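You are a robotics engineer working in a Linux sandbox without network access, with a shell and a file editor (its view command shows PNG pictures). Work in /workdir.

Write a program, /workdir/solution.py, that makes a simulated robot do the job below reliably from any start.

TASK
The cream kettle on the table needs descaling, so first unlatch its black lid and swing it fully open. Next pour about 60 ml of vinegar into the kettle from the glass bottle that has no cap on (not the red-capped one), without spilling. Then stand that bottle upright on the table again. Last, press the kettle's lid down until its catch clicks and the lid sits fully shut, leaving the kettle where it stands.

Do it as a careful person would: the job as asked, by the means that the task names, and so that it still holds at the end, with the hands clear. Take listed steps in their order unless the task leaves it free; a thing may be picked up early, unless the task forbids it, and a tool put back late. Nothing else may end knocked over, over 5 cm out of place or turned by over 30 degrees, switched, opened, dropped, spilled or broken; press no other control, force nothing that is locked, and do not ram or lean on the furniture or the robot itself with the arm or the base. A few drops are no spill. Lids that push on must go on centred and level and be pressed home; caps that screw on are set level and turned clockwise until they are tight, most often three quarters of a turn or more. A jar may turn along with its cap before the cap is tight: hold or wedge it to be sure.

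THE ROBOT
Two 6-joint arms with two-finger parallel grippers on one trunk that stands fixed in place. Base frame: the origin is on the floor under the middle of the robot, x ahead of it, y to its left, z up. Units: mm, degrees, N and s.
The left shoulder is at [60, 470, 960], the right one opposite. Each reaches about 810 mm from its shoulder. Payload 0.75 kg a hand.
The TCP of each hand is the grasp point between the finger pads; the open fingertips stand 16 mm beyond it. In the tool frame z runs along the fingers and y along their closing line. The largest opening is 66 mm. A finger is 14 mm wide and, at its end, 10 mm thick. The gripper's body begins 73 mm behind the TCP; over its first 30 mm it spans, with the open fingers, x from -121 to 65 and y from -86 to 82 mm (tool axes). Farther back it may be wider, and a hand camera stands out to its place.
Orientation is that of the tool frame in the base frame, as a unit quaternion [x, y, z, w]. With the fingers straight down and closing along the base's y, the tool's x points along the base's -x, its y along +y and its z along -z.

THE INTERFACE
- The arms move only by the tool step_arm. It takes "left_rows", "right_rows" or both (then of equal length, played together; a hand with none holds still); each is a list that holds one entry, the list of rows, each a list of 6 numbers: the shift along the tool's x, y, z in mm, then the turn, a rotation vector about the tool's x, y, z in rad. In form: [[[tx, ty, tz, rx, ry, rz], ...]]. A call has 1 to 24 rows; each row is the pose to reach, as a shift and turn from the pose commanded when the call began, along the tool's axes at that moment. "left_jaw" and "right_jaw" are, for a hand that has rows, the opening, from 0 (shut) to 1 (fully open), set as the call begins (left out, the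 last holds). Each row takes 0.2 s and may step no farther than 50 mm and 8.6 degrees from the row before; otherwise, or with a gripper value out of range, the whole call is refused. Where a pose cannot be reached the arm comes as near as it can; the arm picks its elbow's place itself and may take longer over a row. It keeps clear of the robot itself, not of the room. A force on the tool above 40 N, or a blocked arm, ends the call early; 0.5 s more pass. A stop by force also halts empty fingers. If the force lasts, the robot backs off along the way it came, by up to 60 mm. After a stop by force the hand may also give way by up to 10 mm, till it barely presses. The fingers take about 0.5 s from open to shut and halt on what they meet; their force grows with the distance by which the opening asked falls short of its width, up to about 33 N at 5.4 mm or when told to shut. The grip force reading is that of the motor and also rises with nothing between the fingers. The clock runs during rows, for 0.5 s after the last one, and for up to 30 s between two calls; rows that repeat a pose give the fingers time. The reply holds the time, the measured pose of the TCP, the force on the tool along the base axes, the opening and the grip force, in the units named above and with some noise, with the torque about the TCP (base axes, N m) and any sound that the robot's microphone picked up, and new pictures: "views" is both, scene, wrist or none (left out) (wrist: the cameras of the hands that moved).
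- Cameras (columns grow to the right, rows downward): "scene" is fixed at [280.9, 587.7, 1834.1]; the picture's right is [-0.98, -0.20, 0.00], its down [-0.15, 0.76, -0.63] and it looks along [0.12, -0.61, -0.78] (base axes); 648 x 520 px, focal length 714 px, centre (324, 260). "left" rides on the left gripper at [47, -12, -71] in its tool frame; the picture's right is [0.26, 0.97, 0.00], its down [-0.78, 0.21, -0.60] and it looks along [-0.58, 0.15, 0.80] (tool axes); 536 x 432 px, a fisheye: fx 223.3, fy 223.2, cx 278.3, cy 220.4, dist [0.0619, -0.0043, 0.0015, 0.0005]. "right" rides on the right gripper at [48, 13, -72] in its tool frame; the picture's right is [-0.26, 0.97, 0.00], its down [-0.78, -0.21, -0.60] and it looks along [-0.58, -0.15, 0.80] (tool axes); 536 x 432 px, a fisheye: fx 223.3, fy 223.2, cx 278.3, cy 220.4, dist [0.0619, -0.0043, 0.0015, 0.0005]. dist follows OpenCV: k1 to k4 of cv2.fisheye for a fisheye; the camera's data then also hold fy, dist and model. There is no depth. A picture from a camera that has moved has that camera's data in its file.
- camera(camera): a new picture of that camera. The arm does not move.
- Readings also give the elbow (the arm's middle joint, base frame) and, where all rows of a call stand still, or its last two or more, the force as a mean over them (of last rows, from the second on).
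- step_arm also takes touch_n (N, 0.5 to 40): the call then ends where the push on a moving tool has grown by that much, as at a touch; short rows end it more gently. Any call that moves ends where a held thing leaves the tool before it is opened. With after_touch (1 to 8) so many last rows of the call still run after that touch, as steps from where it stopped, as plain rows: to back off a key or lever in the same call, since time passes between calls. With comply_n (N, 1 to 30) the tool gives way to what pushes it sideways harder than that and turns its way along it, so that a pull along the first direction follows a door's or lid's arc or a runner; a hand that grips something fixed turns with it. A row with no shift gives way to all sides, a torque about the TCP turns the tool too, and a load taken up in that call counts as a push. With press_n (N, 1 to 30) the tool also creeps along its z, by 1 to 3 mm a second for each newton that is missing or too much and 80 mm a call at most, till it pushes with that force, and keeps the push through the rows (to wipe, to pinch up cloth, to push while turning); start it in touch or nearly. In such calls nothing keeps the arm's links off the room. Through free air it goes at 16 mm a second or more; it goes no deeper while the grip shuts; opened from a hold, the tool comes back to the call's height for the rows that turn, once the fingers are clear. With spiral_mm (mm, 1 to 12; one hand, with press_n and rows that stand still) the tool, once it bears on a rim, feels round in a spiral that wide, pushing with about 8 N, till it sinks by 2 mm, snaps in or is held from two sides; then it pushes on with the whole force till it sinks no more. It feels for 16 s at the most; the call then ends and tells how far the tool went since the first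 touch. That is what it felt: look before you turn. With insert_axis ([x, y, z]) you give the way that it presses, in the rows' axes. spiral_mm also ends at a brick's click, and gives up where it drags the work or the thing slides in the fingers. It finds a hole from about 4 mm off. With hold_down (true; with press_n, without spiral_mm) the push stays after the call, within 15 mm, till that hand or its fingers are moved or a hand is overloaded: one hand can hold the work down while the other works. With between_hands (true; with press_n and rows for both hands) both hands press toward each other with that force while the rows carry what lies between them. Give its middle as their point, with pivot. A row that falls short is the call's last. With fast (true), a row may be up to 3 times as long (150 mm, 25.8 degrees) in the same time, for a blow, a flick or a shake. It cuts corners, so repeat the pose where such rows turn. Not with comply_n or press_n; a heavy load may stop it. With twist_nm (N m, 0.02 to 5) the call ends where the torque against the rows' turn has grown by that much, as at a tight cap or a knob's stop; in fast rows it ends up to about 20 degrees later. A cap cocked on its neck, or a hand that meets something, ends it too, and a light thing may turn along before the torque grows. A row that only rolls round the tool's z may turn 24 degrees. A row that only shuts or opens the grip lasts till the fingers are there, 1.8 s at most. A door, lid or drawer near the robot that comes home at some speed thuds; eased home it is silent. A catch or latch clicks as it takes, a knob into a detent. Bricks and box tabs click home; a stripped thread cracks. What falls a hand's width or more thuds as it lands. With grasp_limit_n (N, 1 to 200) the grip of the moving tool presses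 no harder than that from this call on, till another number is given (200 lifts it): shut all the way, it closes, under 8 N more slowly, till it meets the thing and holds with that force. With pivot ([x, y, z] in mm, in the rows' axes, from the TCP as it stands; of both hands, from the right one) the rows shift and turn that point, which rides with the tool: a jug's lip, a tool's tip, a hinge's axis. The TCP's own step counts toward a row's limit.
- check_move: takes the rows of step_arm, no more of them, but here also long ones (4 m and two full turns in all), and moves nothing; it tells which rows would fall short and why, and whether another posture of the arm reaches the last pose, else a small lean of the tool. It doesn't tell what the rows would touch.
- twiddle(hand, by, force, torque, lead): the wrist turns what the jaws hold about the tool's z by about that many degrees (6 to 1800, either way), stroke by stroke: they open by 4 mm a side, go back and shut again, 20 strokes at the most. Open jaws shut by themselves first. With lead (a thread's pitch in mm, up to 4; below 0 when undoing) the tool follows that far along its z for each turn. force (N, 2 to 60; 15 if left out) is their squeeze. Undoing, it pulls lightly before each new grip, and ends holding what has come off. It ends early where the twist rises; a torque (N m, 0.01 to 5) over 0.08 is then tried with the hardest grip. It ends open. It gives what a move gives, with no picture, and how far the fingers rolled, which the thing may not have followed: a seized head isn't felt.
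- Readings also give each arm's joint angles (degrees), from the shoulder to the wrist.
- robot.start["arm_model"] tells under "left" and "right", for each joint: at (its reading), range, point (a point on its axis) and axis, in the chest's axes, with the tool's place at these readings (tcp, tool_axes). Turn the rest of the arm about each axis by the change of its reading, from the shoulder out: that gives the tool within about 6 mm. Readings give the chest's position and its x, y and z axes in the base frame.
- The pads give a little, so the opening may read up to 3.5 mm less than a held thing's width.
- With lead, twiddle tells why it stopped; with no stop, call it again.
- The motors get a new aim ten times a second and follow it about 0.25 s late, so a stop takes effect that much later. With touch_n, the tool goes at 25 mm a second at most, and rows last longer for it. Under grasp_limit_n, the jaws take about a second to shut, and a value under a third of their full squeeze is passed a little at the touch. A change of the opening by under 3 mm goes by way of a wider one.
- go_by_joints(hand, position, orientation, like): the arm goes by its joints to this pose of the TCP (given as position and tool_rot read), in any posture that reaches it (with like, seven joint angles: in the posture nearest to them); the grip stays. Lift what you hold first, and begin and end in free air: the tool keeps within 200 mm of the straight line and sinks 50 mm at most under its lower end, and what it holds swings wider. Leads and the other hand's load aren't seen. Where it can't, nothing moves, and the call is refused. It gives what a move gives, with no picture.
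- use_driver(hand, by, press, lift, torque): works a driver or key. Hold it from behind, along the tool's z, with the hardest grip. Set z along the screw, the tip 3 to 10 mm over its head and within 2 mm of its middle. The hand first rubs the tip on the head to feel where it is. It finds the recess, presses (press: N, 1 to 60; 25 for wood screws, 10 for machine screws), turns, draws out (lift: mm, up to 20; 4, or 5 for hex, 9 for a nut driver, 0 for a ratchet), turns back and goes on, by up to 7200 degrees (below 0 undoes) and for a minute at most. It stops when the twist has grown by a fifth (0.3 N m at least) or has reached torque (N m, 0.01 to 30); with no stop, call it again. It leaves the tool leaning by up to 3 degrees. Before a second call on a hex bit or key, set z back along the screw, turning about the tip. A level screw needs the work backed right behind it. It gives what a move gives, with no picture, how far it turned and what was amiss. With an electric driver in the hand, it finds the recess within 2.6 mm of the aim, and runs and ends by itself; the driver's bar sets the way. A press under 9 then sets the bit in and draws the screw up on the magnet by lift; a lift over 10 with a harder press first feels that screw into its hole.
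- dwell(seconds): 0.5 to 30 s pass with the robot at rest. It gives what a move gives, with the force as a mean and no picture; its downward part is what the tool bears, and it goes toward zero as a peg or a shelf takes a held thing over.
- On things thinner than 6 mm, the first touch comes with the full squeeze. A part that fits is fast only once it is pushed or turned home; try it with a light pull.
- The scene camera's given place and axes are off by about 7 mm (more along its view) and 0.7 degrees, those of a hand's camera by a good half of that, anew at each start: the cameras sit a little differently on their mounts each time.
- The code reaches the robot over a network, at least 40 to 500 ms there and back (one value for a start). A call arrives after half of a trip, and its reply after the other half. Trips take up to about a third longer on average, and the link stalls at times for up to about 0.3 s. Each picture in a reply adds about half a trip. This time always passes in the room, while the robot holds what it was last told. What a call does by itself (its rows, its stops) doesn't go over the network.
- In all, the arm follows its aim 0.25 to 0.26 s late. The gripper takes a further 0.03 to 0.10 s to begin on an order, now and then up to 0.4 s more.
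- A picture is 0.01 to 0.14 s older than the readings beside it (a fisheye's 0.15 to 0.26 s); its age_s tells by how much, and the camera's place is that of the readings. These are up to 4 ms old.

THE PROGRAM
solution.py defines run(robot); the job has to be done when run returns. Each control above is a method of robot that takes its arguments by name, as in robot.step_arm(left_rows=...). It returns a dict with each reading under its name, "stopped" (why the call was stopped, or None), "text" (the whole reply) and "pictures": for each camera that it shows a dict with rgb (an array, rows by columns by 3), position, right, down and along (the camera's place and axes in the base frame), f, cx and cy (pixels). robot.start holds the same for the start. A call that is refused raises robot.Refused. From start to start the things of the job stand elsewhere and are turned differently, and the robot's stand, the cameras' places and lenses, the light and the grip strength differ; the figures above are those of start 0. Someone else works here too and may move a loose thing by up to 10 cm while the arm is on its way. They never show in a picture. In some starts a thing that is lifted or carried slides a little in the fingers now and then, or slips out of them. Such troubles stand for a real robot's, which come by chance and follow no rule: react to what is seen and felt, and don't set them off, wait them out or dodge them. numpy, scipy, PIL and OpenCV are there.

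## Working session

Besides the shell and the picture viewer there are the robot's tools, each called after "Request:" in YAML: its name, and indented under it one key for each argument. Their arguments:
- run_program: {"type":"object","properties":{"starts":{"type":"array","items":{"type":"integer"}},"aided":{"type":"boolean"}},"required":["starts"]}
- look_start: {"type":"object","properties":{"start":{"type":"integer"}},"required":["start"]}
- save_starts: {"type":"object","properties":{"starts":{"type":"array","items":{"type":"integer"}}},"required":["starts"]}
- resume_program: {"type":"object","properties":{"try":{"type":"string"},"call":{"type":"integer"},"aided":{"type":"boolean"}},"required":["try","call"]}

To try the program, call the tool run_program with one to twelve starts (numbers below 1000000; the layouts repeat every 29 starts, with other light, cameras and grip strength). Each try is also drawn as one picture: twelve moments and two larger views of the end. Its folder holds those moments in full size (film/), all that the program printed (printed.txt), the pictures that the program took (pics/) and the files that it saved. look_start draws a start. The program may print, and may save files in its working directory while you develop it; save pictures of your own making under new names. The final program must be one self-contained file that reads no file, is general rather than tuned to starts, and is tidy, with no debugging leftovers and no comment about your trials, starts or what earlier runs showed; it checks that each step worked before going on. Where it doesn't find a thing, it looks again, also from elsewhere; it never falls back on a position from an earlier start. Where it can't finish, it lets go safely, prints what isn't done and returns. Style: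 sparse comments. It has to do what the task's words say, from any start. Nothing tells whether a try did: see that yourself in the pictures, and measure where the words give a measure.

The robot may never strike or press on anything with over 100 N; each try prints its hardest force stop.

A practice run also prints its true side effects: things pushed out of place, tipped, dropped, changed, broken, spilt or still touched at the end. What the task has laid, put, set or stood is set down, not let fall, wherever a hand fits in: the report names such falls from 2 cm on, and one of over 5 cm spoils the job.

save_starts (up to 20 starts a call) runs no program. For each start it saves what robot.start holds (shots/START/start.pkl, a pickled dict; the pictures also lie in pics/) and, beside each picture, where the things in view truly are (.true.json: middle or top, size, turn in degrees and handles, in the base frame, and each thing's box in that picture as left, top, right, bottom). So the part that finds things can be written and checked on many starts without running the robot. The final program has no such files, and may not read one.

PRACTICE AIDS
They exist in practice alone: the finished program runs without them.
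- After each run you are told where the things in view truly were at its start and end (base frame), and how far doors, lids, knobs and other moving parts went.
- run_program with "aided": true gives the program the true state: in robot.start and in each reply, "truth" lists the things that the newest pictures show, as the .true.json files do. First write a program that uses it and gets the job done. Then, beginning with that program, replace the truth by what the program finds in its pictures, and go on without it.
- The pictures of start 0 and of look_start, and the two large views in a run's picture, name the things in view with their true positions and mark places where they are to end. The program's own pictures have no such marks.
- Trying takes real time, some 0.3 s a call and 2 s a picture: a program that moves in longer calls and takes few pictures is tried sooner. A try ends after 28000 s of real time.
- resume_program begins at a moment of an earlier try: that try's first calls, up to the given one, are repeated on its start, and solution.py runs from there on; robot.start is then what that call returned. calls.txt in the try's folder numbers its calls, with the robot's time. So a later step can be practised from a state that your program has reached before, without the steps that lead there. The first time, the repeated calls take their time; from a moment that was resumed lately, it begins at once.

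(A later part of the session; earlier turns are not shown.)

View /workdir/work/m0.png

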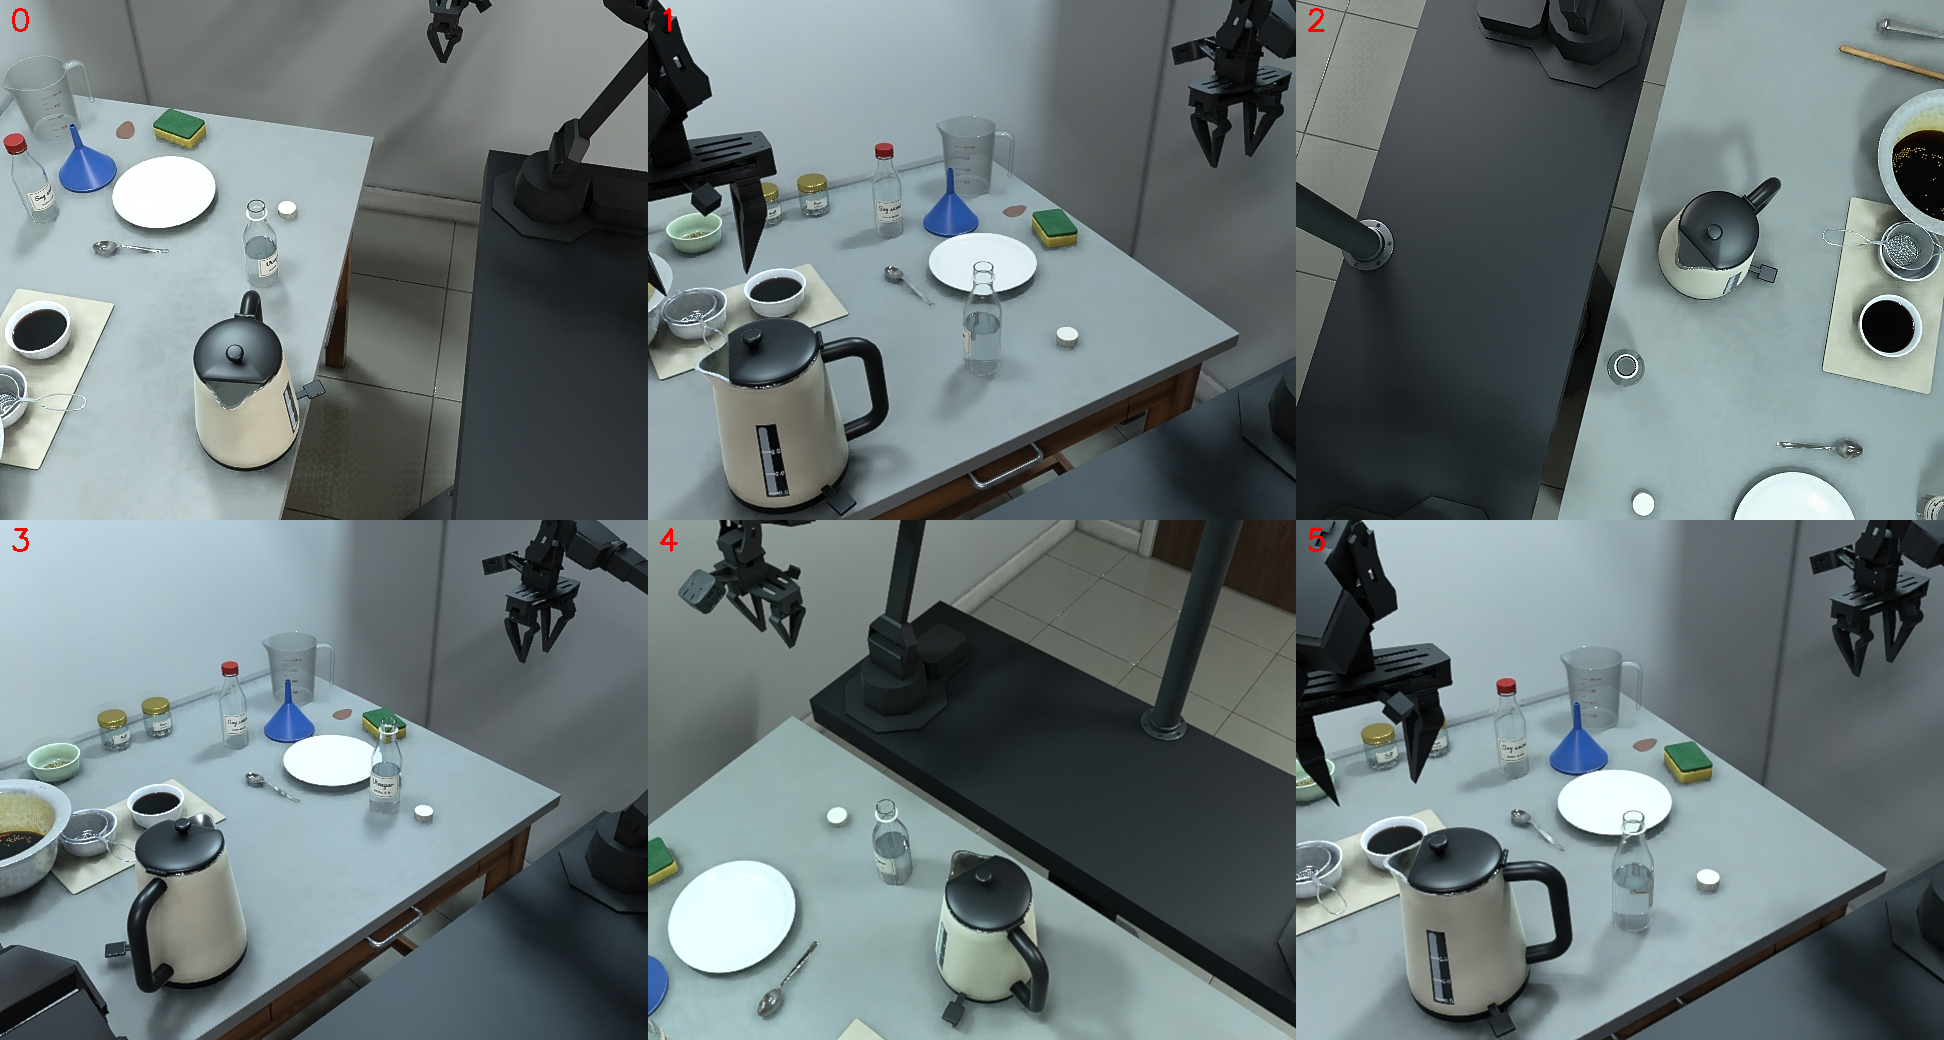

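View /workdir/work/m1.png

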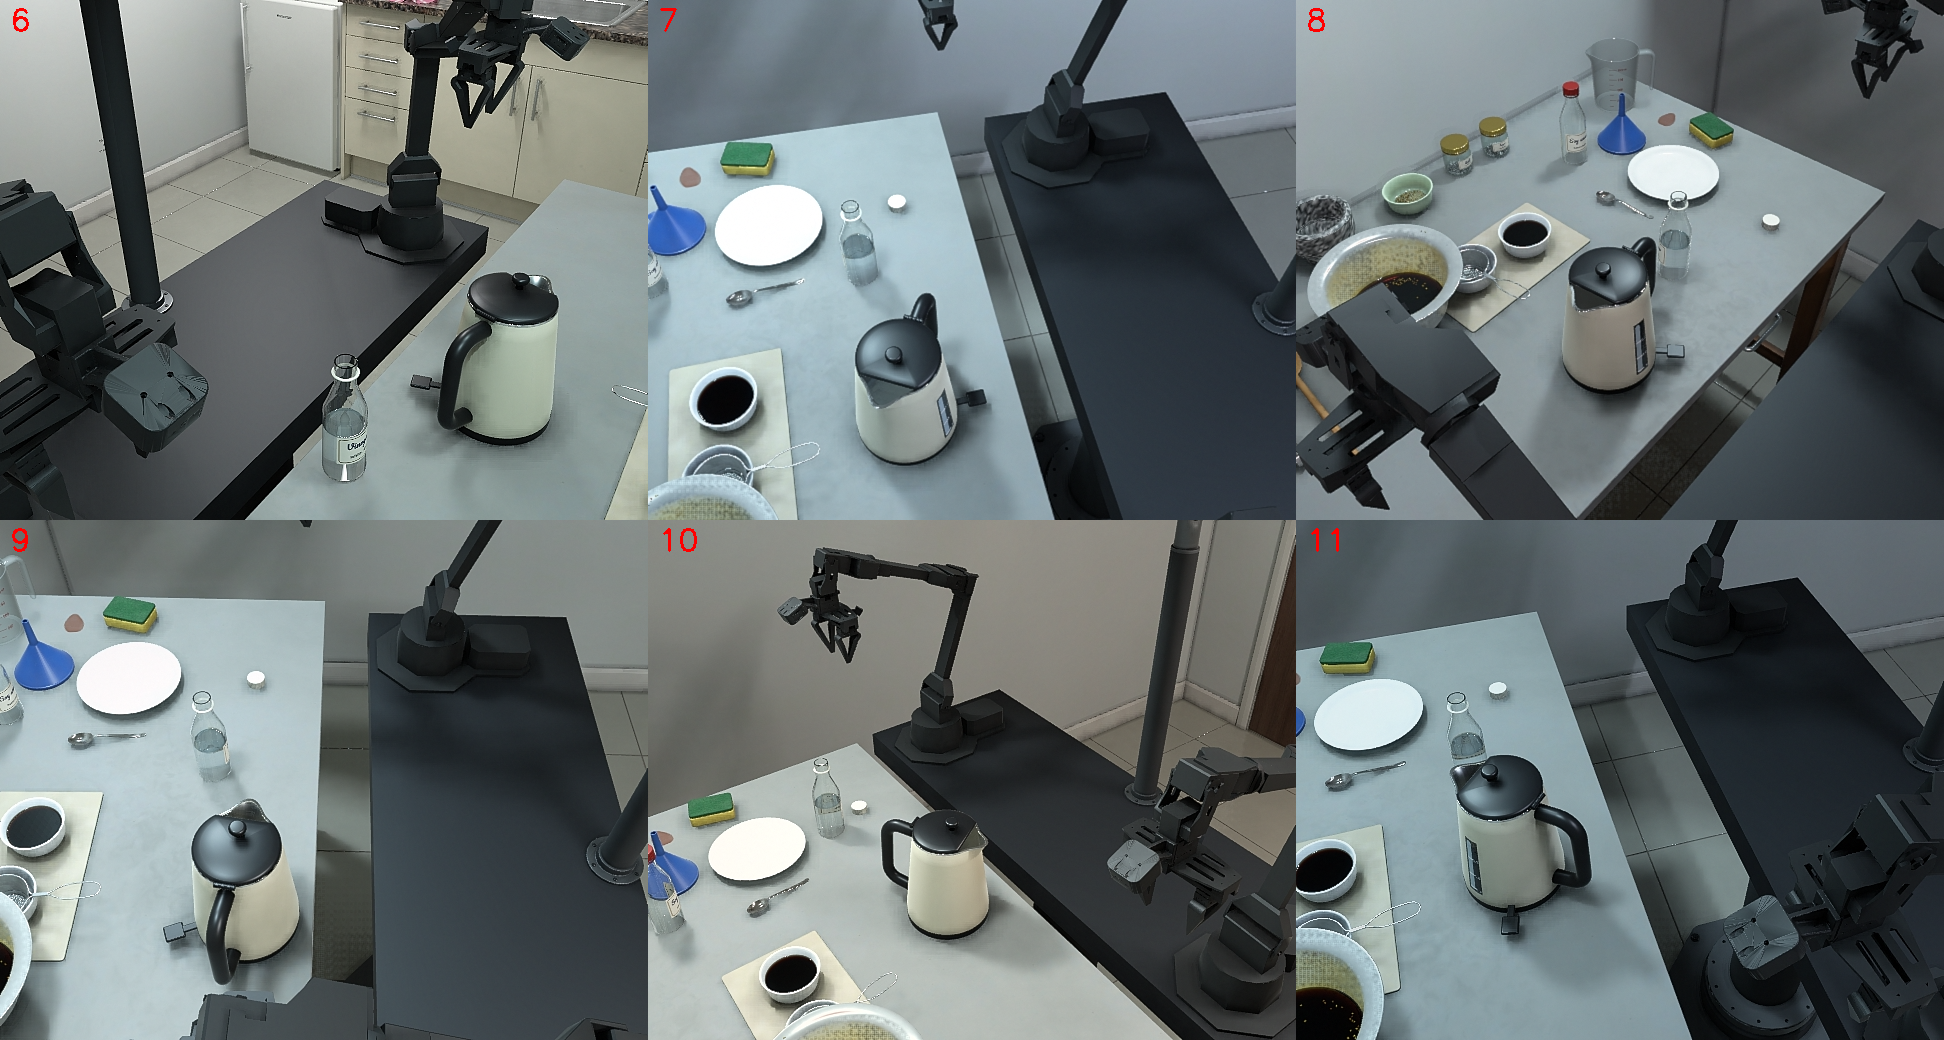

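View /workdir/work/m3.png

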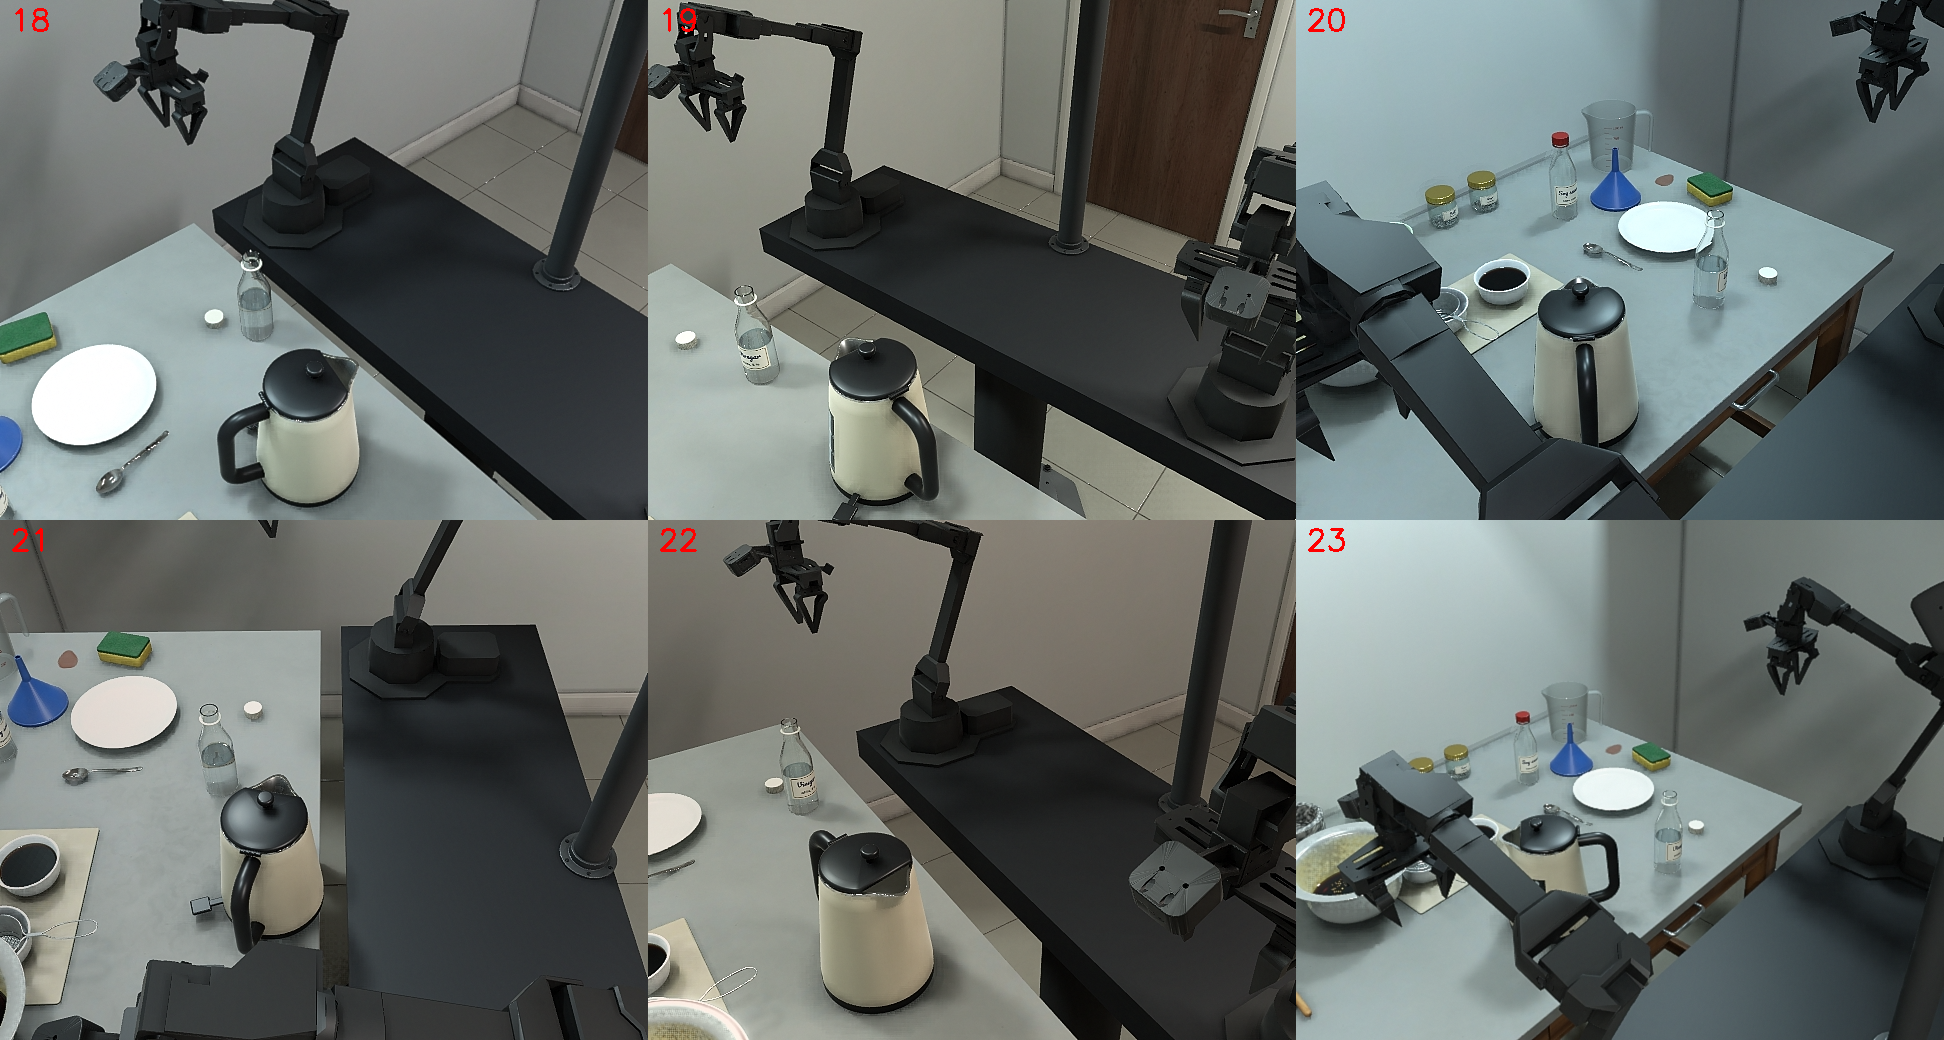

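View /workdir/work/m4.png

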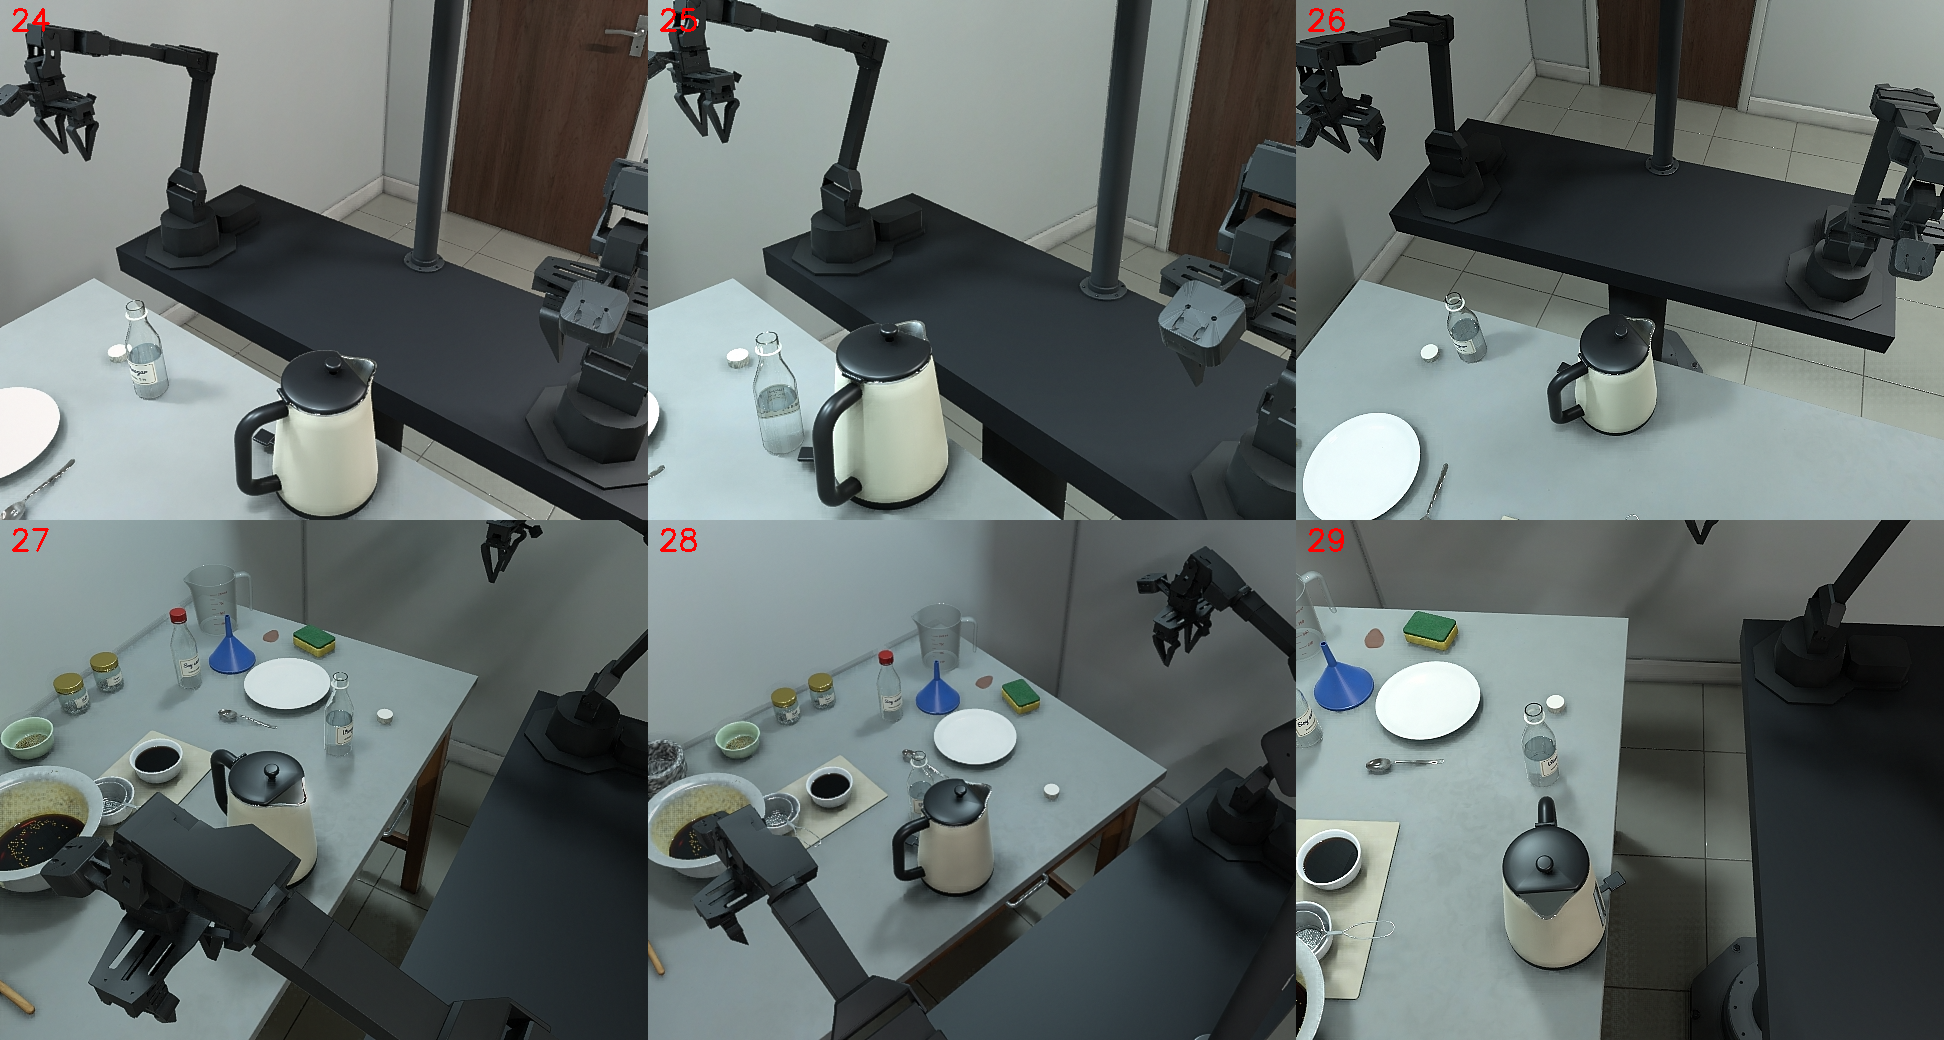

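```bash
cd /workdir; cat > work/base.py <<'E'
import math, pickle, time
import cv2
import numpy as np
from scipy.spatial.transform import Rotation

UP = np.array([0.0, 0.0, 1.0])


def unit(v):
    v = np.asarray(v, float)
    return v / np.linalg.norm(v)


def turn(axis, deg):
    return cv2.Rodrigues(unit(axis) * math.radians(deg))[0]


def rotvec(R):
    return Rotation.from_matrix(R).as_rotvec()


def pose(R=np.eye(3), p=(0, 0, 0)):
    T = np.eye(4)
    T[:3, :3], T[:3, 3] = R, p
    return T


def inv(T):
    return pose(T[:3, :3].T, -T[:3, :3].T @ T[:3, 3])


def apply(T, pts):
    return np.asarray(pts, float) @ T[:3, :3].T + T[:3, 3]


def heading(deg):
    return np.array([math.cos(math.radians(deg)), math.sin(math.radians(deg)), 0.0])


def tool_axes(azimuth, dip, roll=0.0):
    """Fingers point along the azimuth, dipped below the horizon; unrolled, the camera is underneath."""
    level = np.array([[0, 0, 1], [0, 1, 0], [-1, 0, 0]], float)
    return turn(UP, azimuth) @ turn([0, 1, 0], dip) @ level @ turn(UP, roll)


def between(A, B, s):
    R = A[:3, :3] @ cv2.Rodrigues(rotvec(A[:3, :3].T @ B[:3, :3]) * s)[0]
    return pose(R, A[:3, 3] + s * (B[:3, 3] - A[:3, 3]))


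def gap(A, B):
    return np.linalg.norm(A[:3, 3] - B[:3, 3]), math.degrees(np.linalg.norm(rotvec(A[:3, :3].T @ B[:3, :3])))


class Arm:
    def __init__(self, robot, side, log):
        self.robot, self.side, self.log = robot, side, log
        self.take(robot.start)
        self.cmd = self.at.copy()

    def take(self, r):
        s = self.side
        self.r = r
        self.at = pose(Rotation.from_quat(r[s + '_tool_rot']).as_matrix(), r[s + '_position'])
        self.q = np.array(r[s + '_joint angles'])
        self.force = np.array(r[s + '_wrist_force'])
        self.opening = r[s + '_opening']

    def step(self, poses, jaw=None, tag='', **kw):
        rows = []
        for T in poses:
            D = inv(self.cmd) @ T
            rows.append([float(v) for v in (*D[:3, 3], *rotvec(D[:3, :3]))])
        kw[self.side + '_rows'] = [rows]
        if jaw is not None:
            kw[self.side + '_jaw'] = jaw
        r = self.robot.step_arm(**kw)
        self.take(r)
        self.cmd = self.at.copy() if r['stopped'] else poses[-1].copy()
        self.note(tag, r)
        return r

    def note(self, tag, r):
        self.log.append((self.side, tag, self.cmd.copy(), r))
        D = self.at[:3, 3] - self.cmd[:3, 3]
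        print(len(self.log), self.side, tag, 't', r['clock'], 'at', self.at[:3, 3].round(1), 'err', D.round(1),
              np.degrees(rotvec(self.at[:3, :3] @ self.cmd[:3, :3].T)).round(1), 'F', self.force, 'open', self.opening,
              r[self.side + '_finger_force'], 'q', self.q, r['stopped'], [l for l in r['text'].split('\n') if ':' not in l or 'sound' in l or 'heard' in l])

    def move(self, T, mm=30, deg=6, **kw):
        d, a = gap(self.cmd, T)
        n = max(1, math.ceil(max(d / mm, a / deg)))
        path = [between(self.cmd, T, (i + 1) / n) for i in range(n)]
        views = kw.pop('views', None)
        for i in range(0, n, 24):
            if views and i + 24 >= n:
                kw['views'] = views
            r = self.step(path[i:i + 24], **kw)
            if r['stopped']:
                break
        return r

    def joints_to(self, T, like=None, tag=''):
        kw = {} if like is None else {'like': [float(v) for v in like]}
        r = self.robot.go_by_joints(hand=self.side, position=[float(v) for v in T[:3, 3]],
                                    orientation=[float(v) for v in Rotation.from_matrix(T[:3, :3]).as_quat()], **kw)
        self.take(r)
        self.cmd = T.copy()
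        self.note(tag, r)
        return r

    def look(self, cam=None, tag=''):
        r = self.robot.camera(camera=cam or self.side)
        self.log.append((cam or self.side, tag, self.cmd.copy(), r))
        return r['pictures'][cam or self.side]
E
cat > work/e1.py <<'E'

def run(robot):
    log = []
    print(robot.start.get('truth'))
    tr = robot.start['truth']
    things = {t['name']: t for t in (tr['things'] if isinstance(tr, dict) and 'things' in tr else tr)}
    L, R = Arm(robot, 'left', log), Arm(robot, 'right', log)
    try:
        knob = np.array(things['kettle lid']['handles'][0])
        b = np.array(things['vinegar bottle']['centre'])
        az = math.degrees(math.atan2(knob[1] - 470, knob[0] - 60))
        for dip, d in ((90, 120), (90, 50), (60, 100), (35, 120)):
            Rm = tool_axes(az, dip)
            r = L.move(pose(Rm, knob - Rm[:, 2] * d), tag='over')
            L.look(tag='over')
        print(r['text']); print(r.keys())
        L.look('scene')
        azb = math.degrees(math.atan2(b[1] + 470, b[0] - 60))
        Rm = tool_axes(azb, 45)
        R.move(pose(Rm, b - heading(azb) * 130 + UP * 130), tag='pre')
        R.look()
        for dip, d, z in ((30, 120, 60), (15, 110, 20), (15, 60, 0), (0, 60, 10)):
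            Rm = tool_axes(azb, dip)
            R.move(pose(Rm, b - heading(azb) * d + UP * z), tag='pre')
            R.look()
        r = robot.camera(camera='scene')
        print(r['text']); print(r.keys())
    finally:
        pickle.dump(log, open('log.pkl', 'wb'))
E
cat work/base.py work/e1.py > solution.py
```

```text
(no output)
```

Request:
run_program:
  starts: [0]
  aided: true

```text
start 0: the program ran to its end; ended at 24 s after 20 calls; force stops 0; side effects: none; picture: runs/003_start0/film.png
truly, at the start (base frame, mm): kettle lid middle [502.0, 96.0, 1019.0], turned to -0.0 degrees (shut 0.0, open 82.0); vinegar bottle middle [555.0, -186.0, 911.0], turned -105.0 degrees; kettle middle [505.0, 68.0, 918.0], turned -82.0 degrees; work table top [830.0, 150.0, 820.0], turned -90.0 degrees; lid middle [550.0, -350.0, 828.0], turned -90.0 degrees
truly, at the end (base frame, mm): kettle lid middle [502.0, 96.0, 1019.0], turned to -0.0 degrees (shut 0.0, open 82.0); vinegar bottle middle [555.0, -186.0, 911.0], turned -105.0 degrees; kettle middle [505.0, 68.0, 918.0], turned -82.0 degrees; work table top [830.0, 150.0, 820.0], turned -90.0 degrees; lid middle [550.0, -350.0, 828.0], turned -90.0 degrees; right table drawer middle [621.0, -165.0, 721.0], slid to 0.0 (shut 0.0, open 320.0); kettle switch middle [413.0, 31.0, 842.0], turned to -0.0 degrees (shut 0.0, open 14.0); side plate middle [795.0, -340.0, 830.0], turned -90.0 degrees; teaspoon middle [810.0, -195.0, 827.0], turned 10.0 degrees; small bowl middle [876.0, 24.0, 845.0], turned 92.0 degrees
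truly, parts that move: kettle lid turns from 0 (shut) to 82 (open) degrees: -0 at the start, -0 to -0 on the way, -0 at the end; kettle switch turns from 0 (shut) to 14 (open) degrees: -0 at the start, -0 to -0 on the way, -0 at the end; right table drawer slides from 0 (shut) to 320 (open) mm: 0 at the start, 0 to 0 on the way, 0 at the end
one []
5 left over t 7.7 at [ 395.5  242.7 1119.5] err [-64.8  99.1  -9.1] [ 1.   0.8 12. ] F [13.  -7.4  8. ] open 66.1 0.1 q [36.4 -9.   0.  93.4 -5.  67.4  9.8] None []
7 left over t 10.2 at [ 351.9  266.7 1105.1] err [-70.9  92.6  -5.7] [ 1.   0.6 12.4] F [ 9.1 -6.2  7.8] open 66.1 0.0 q [ 41.8 -30.6   0.  125.6 -22.4  34.1  27.3] None []
clock: 10.2
left_position: [351.9, 266.7, 1105.1]
left_tool_rot: [0.209, 0.866, -0.101, 0.442]
left_wrist_force: [9.1, -6.2, 7.8]
left_ft_torque: [0.13, 0.22, 0.1]
left_opening: 66.1
left_finger_force: 0.0
left_joint angles: [41.8, -30.6, 0.0, 125.6, -22.4, 34.1, 27.3]
left_elbow: [-15.0, 537.2, 1246.4]
right_position: [300.5, -469.8, 1158.1]
right_tool_rot: [-0.001, 1.0, 0.001, -0.004]
right_wrist_force: [-0.1, 0.6, -1.3]
right_ft_torque: [-0.1, -0.2, -0.05]
right_opening: 66.0
right_finger_force: 0.2
right_joint angles: [0.0, -19.2, 0.0, 90.7, 0.1, 109.0, -0.2]
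right_elbow: [17.8, -469.9, 1263.3]
left joints allow a turn about the tool's z of: [200.0, -140.0]
chest position: [-0.0, -0.0, 960.1]
chest axes: [[1.0, 0.0, 0.0], [0.0, 1.0, 0.0], [0.0, 0.0, 1.0]]
dict_keys(['stopped', 'text', 'clock', 'left_position', 'left_tool_rot', 'left_wrist_force', 'left_ft_torque', 'left_opening', 'left_finger_force', 'left_joint angles', 'left_elbow', 'right_position', 'right_tool_rot', 'right_wrist_force', 'right_ft_torque', 'right_opening', 'right_finger_force', 'right_joint angles', 'right_elbow', "left joints allow a turn about the tool's z of", 'chest position', 'chest axes', 'truth', 'pictures'])
10 right pre t 14.3 at [ 441.6 -254.  1045.9] err [-0.6 -3.3  4.9] [-0.3 -0.2 -0.5] F [1.4 1.5 8.1] open 66.0 0.1 q [ 29.8  -9.8   0.  114.9  -1.2  29.9   1. ] None []
12 right pre t 16.5 at [ 451.6 -246.   975.2] err [ 0.7 -0.3  4.2] [-0.4 -0.1  0.2] F [2.7 0.1 6.7] open 66.0 0.0 q [ 29.9  -2.9   0.  131.6   1.   -8.5  -1.5] None []
14 right pre t 18.6 at [ 461.3 -240.5  935.2] err [1.7 0.2 4.2] [-0.5 -0.2 -0. ] F [3.8 3.5 6.2] open 66.0 0.0 q [ 29.8  10.7   0.  138.2   0.3 -43.8  -0.7] None []
16 right pre t 20.5 at [ 498.1 -219.9  911.3] err [-4.9 -4.   0.3] [-0.7  0.  -0.1] F [-11.   -5.7   2.8] open 66.0 0.2 q [ 2.980e+01  1.990e+01  0.000e+00  1.292e+02  1.000e-01 -4.380e+01
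 -7.000e-01] None []
18 right pre t 22.6 at [ 503.6 -216.5  922.4] err [ 0.6 -0.6  1.4] [-0.5  0.3 -0.1] F [0.4 0.3 5.8] open 66.0 0.2 q [ 29.7  27.5   0.  129.    0.  -66.   -0.3] None []
taken
dict_keys(['stopped', 'text', 'taken', 'truth', 'pictures'])
```

```bash
cd /workdir; ls -R runs/003_start0 | head -60; head -c 3000 runs/003_start0/printed.txt; cat runs/003_start0/calls.txt | head -30; python3 -c "
import pickle
l=pickle.load(open('runs/003_start0/log.pkl','rb'))
print(l[0][3]['text'])"
```

```text
runs/003_start0:
calls.txt
film
film.png
log.pkl
pics
printed.txt
solution.py

runs/003_start0/film:
00_0s.png
01_6s.png
02_6s.png
03_11s.png
04_11s.png
05_17s.png
06_17s.png
07_23s.png
08_23s.png
09_24s.png
10_24s.png
11_24s.png

runs/003_start0/pics:
000_left.json
000_left.png
000_right.json
000_right.png
000_scene.json
000_scene.png
002_left.json
002_left.png
004_left.json
004_left.png
007_left.json
007_left.png
009_left.json
009_left.png
010_scene.json
010_scene.png
012_right.json
012_right.png
015_right.json
015_right.png
017_right.json
017_right.png
019_right.json
019_right.png
022_right.json
022_right.png
023_scene.json
023_scene.png
[{'name': 'kettle lid', 'centre': [502.0, 96.0, 1019.0], 'handles': [[499.0, 112.0, 1042.0]], 'moves': 'turns', 'axis': [0.99, 0.13, 0.0], 'pivot': [509.0, 38.0, 1019.0], 'now': -0.0, 'shut_open': [0.0, 82.0]}, {'name': 'vinegar bottle', 'centre': [555.0, -186.0, 911.0], 'size': [58.0, 58.0, 183.0], 'yaw': -105.0, 'tilt': 0, 'foot_top_z': [820.0, 1003.0]}, {'name': 'kettle', 'centre': [505.0, 68.0, 918.0], 'size': [219.0, 156.0, 196.0], 'yaw': -82.0, 'tilt': 0, 'foot_top_z': [820.0, 1016.0], 'handles': [[517.0, -25.0, 933.0]]}, {'name': 'work table', 'top': [830.0, 150.0, 820.0], 'size': [1480.0, 780.0], 'yaw': -90.0}, {'name':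 'lid', 'centre': [550.0, -350.0, 828.0], 'size': [35.0, 35.0, 16.0], 'yaw': -90.0, 'tilt': 0, 'foot_top_z': [820.0, 836.0]}]
1 left over t 2.8 at [ 436.2  223.8 1160.1] err [-62.8 111.8  -1.9] [ 0.3 -0.2 12.4] F [-20.4  14.3 -18.9] open 66.1 0.0 q [ 33.4  30.6   0.   24.5  -0.5 125.    6.2] None []
3 left over t 5.0 at [ 440.3  221.3 1077.6] err [-58.7 109.3 -14.4] [ 1.5  1.1 12.2] F [ 21.9 -13.3  10.8] open 66.1 0.1 q [ 33.4  21.9   0.   56.4  -0.5 103.5   6.2] None []
5 left over t 7.7 at [ 395.5  242.7 1119.5] err [-64.8  99.1  -9.1] [ 1.   0.8 12. ] F [13.  -7.4  8. ] open 66.1 0.1 q [36.4 -9.   0.  93.4 -5.  67.4  9.8] None []
7 left over t 10.2 at [ 351.9  266.7 1105.1] err [-70.9  92.6  -5.7] [ 1.   0.6 12.4] F [ 9.1 -6.2  7.8] open 66.1 0.0 q [ 41.8 -30.6   0.  125.6 -22.4  34.1  27.3] None []
clock: 10.2
left_position: [351.9, 266.7, 1105.1]
left_tool_rot: [0.209, 0.866, -0.101, 0.442]
left_wrist_force: [9.1, -6.2, 7.8]
left_ft_torque: [0.13, 0.22, 0.1]
left_opening: 66.1
left_finger_force: 0.0
left_joint angles: [41.8, -30.6, 0.0, 125.6, -22.4, 34.1, 27.3]
left_elbow: [-15.0, 537.2, 1246.4]
right_position: [300.5, -469.8, 1158.1]
right_tool_rot: [-0.001, 1.0, 0.001, -0.004]
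right_wrist_force: [-0.1, 0.6, -1.3]
right_ft_torque: [-0.1, -0.2, -0.05]
right_opening: 66.0
right_finger_force: 0.2
right_joint angles: [0.0, -19.2, 0.0, 90.7, 0.1, 109.0, -0.2]
right_elbow: [17.8, -469.9, 1263.3]
left joints allow a turn about the tool's z of: [200.0, -140.0]
chest position: [-0.0, -0.0, 960.1]
chest axes: [[1.0, 0.0, 0.0], [0.0, 1.0, 0.0], [0.0, 0.0, 1.0]]
dict_keys(['stopped', 'text', 'clock', 'left_position', 'left_tool_rot', 'left_wrist_force', 'left_ft_torque', 'left_opening', 'left_finger_force', 'left_joint angles', 'left_elbow', 'right_position', 'right_tool_rot', 'right_wrist_force', 'right_ft_torque', 'right_opening', 'right_finger_force', 'right_joint angles', 'right_elbow', "left joints allow a turn about the tool's z of", 'chest position', 'chest axes', 'truth', 'pictures'])
10 right pre t 14.3 at [ 441.6 -254.  1045.9] err [-0.6 -3.3  4.9] [-0.3 -0.2 -0.5] F [1.4 1.5 8.1] open 66.0 0.1 q [ 29.8  -9.8   0.  114.9  -1.2  29.9   1. ] None []
12 right pre t 16.5 at [ 451.6 -246.   975.2] err [ 0.7 -0.3  4.2] [-0.4 -0.1  0.2] F [2.7 0.1 6.7] open 66.0 0.0 q [ 29.9  -2.9   0.  131.6   1.   -8.5  -1.5] None []
14 rig1 2.8 s step_arm
2 3.2 s camera
3 5.0 s step_arm
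4 5.4 s camera
5 7.7 s step_arm
6 8.1 s camera
7 10.2 s step_arm
8 10.6 s camera
9 11.2 s camera
10 14.3 s step_arm
11 14.8 s camera
12 16.5 s step_arm
13 16.9 s camera
14 18.6 s step_arm
15 19.0 s camera
16 20.5 s step_arm
17 20.9 s camera
18 22.6 s step_arm
19 23.1 s camera
20 23.6 s camera
clock: 2.8
left_position: [436.2, 223.8, 1160.1]
left_tool_rot: [0.232, 0.973, 0.003, 0.001]
left_wrist_force: [-20.4, 14.3, -18.9]
left_ft_torque: [-0.19, -0.23, -0.02]
left_opening: 66.1
left_finger_force: 0.0
left_joint angles: [33.4, 30.6, 0.0, 24.5, -0.5, 125.0, 6.2]
left_elbow: [233.1, 357.8, 1189.6]
left hand out of reach, approached as far as the arm can: row 10 (row 10: joint 5 at its end (1 is at the shoulder); short by 10.0 mm and 1.0 degrees)
right_position: [300.6, -469.8, 1158.0]
right_tool_rot: [-0.002, 1.0, 0.001, -0.003]
right_wrist_force: [0.0, 0.8, -2.2]
right_ft_torque: [-0.07, -0.22, -0.04]
right_opening: 66.0
right_finger_force: 0.1
right_joint angles: [0.0, -19.2, 0.0, 90.8, 0.1, 108.9, -0.2]
right_elbow: [16.4, -472.1, 1262.1]
left joints allow a turn about the tool's z of: [180.0, -160.0]
chest position: [-0.0, -0.0, 960.1]
chest axes: [[1.0, 0.0, 0.0], [0.0, 1.0, 0.0], [0.0, 0.0, 1.0]]
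```

View /workdir/runs/003_start0/film.png

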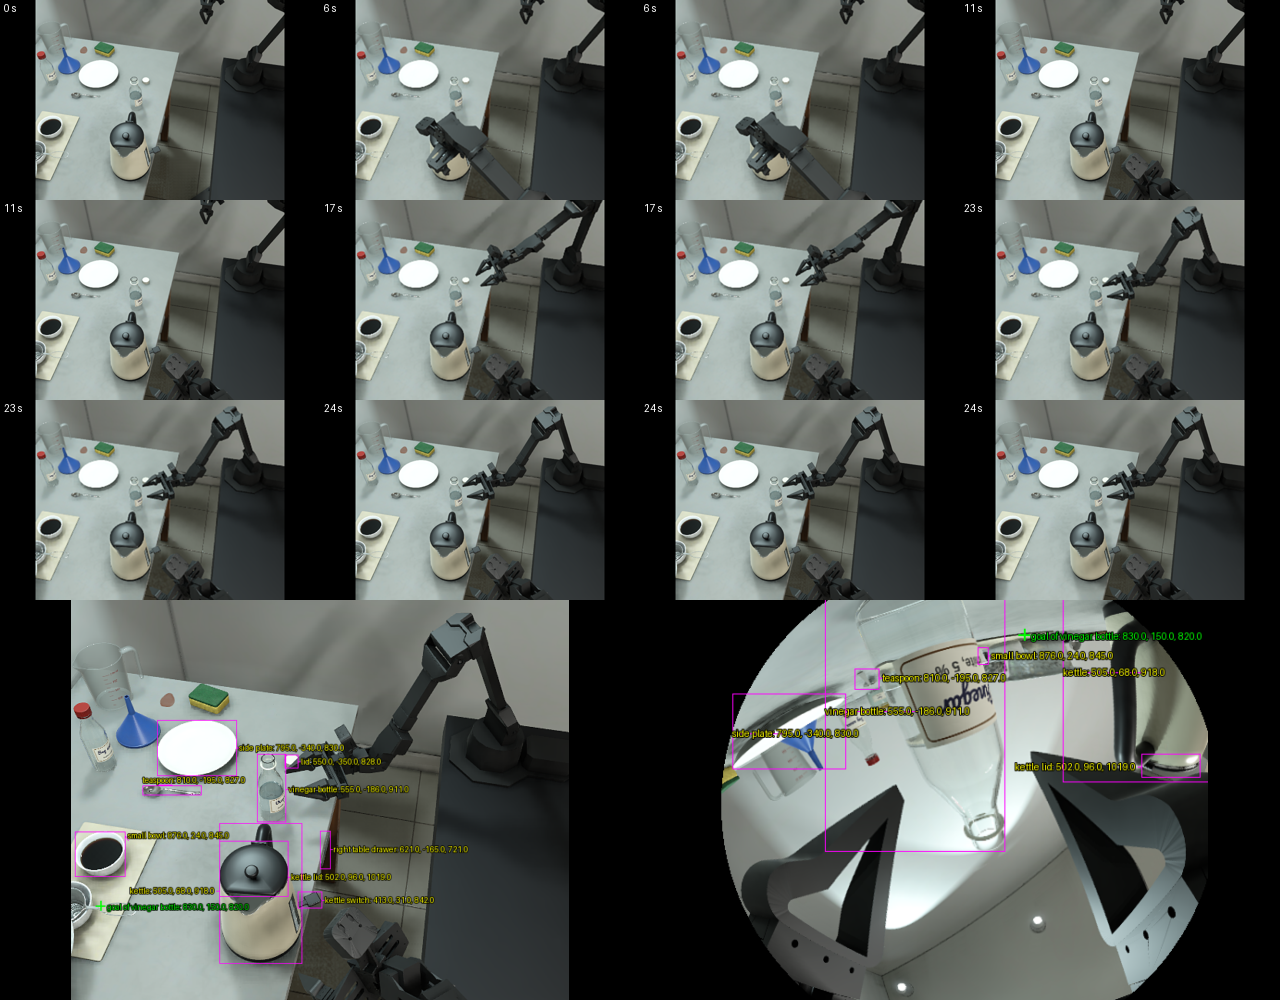

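```bash
cd /workdir; cat > work/mont.py <<'E'
import sys,cv2,numpy as np
def mont(ims,cols,out,scale=1.0):
    h=max(i.shape[0] for i in ims); w=max(i.shape[1] for i in ims)
    ims=[cv2.copyMakeBorder(i,0,h-i.shape[0],0,w-i.shape[1],0) for i in ims]
    while len(ims)%cols: ims.append(np.zeros_like(ims[0]))
    m=np.vstack([np.hstack(ims[i:i+cols]) for i in range(0,len(ims),cols)])
    if scale!=1: m=cv2.resize(m,None,fx=scale,fy=scale,interpolation=cv2.INTER_CUBIC if scale>1 else cv2.INTER_AREA)
    cv2.imwrite(out,m)
if __name__=='__main__':
    ims=[]
    for f in sys.argv[4:]:
        i=cv2.imread(f); cv2.putText(i,f.split('/')[-1][:-4],(5,20),0,0.6,(0,0,255),2); ims.append(i)
    mont(ims,int(sys.argv[2]),sys.argv[1],float(sys.argv[3]))
E
python3 work/mont.py work/v.png 3 1.1 runs/003_start0/pics/{004,009}_left.png runs/003_start0/pics/0{12,15,17,19}_right.png
```

```text
(no output)
```

View /workdir/work/v.png

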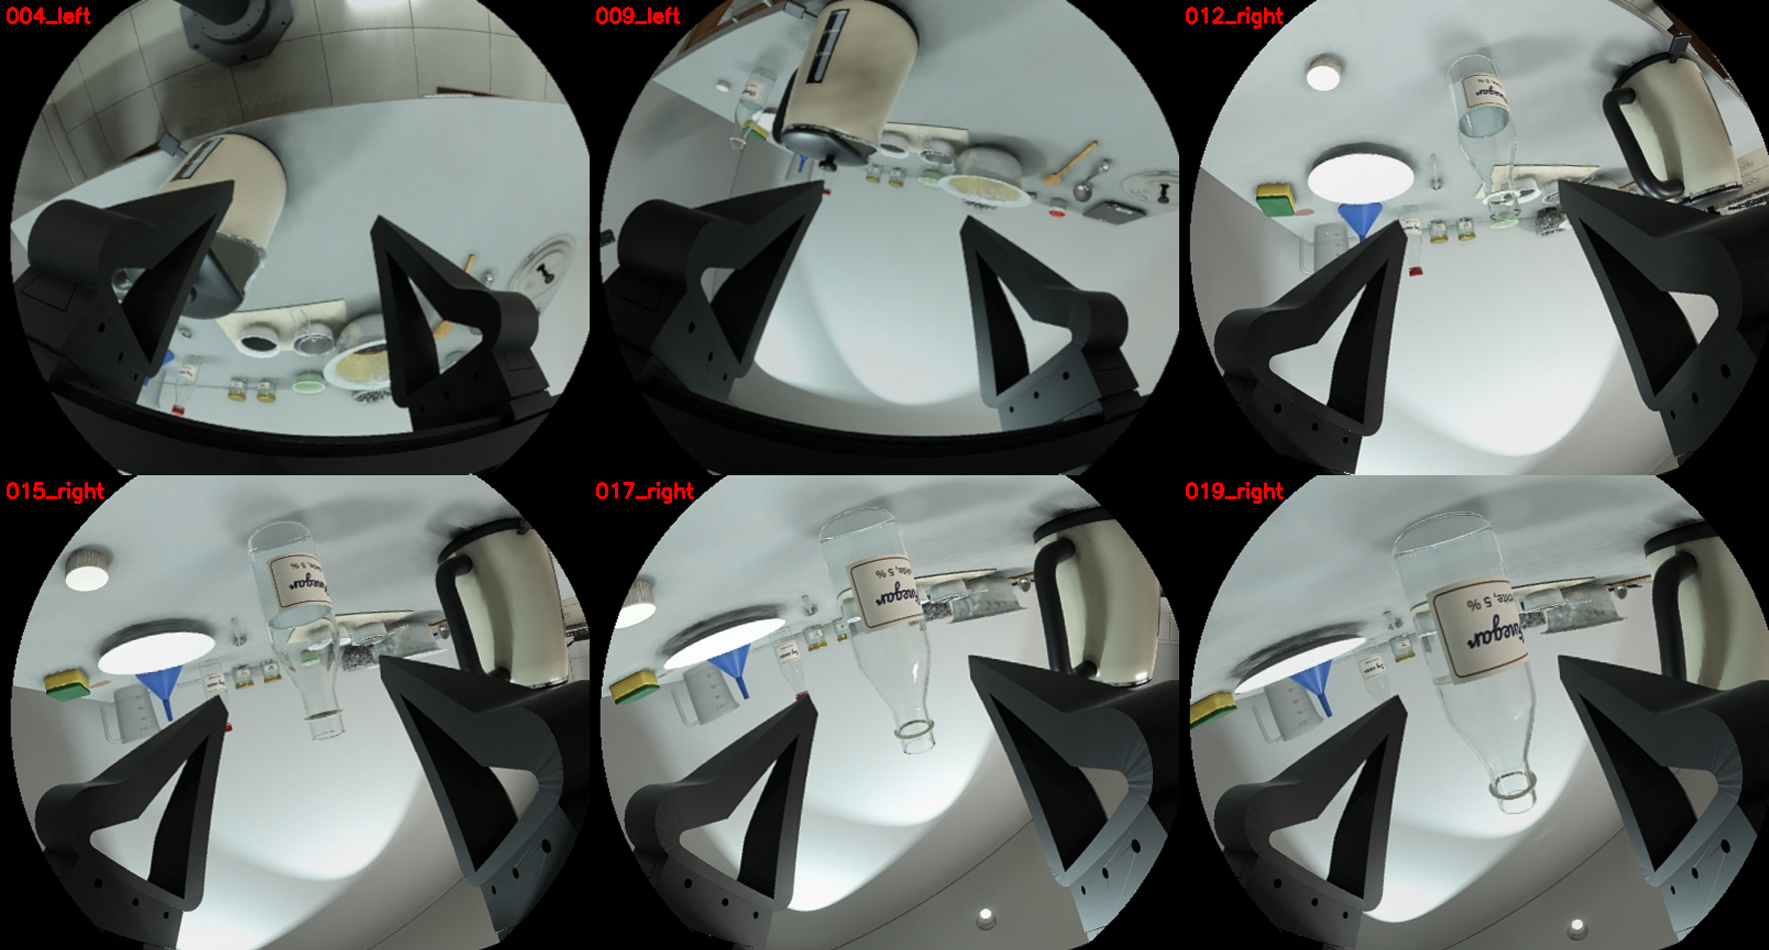

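```bash
cd /workdir; cat > work/util.py <<'E'
import json,pickle,numpy as np,cv2,sys,math
sys.path.insert(0,'/workdir/work')
from mont import mont
def start(i):
    s=pickle.load(open(f'/workdir/shots/{i}/start.pkl','rb'))
    t={}
    for c in ['left','right','scene']:
        for th in json.load(open(f'/workdir/shots/{i}/pics/000_{c}.true.json'))['things']: t[th['name']]=th
    return s,t
def bgr(p): return p['rgb'][:,:,::-1].copy()
E
python3 - <<'E'
import sys; sys.path.insert(0,'work')
from util import *
ims=[]
for i in (1,2,5,25,6,11):
    s,t=start(i); im=bgr(s['pictures']['scene']); b=t['kettle']['box']
    cx,cy=(b[0]+b[2])//2,(b[1]+b[3])//2-8
    im=cv2.copyMakeBorder(im,120,120,120,120,0)
    ims.append(cv2.resize(im[cy+10:cy+230,cx+15:cx+225],None,fx=3,fy=3,interpolation=cv2.INTER_CUBIC))
mont(ims,3,'work/v.png')
ims=[]
for i in (0,1,3,5,6,7,9,19,20,22,24,25,27,31,35,37):
    s,t=start(i); im=bgr(s['pictures']['scene']); b=t['vinegar bottle']['box']
    cx,cy=(b[0]+b[2])//2,(b[1]+b[3])//2
    im=cv2.copyMakeBorder(im,120,120,120,120,0)
    ims.append(cv2.resize(im[cy+50:cy+190,cx+90:cx+150],None,fx=4,fy=4,interpolation=cv2.INTER_CUBIC))
mont(ims,8,'work/v2.png')
E
```

```text
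(no output)
```

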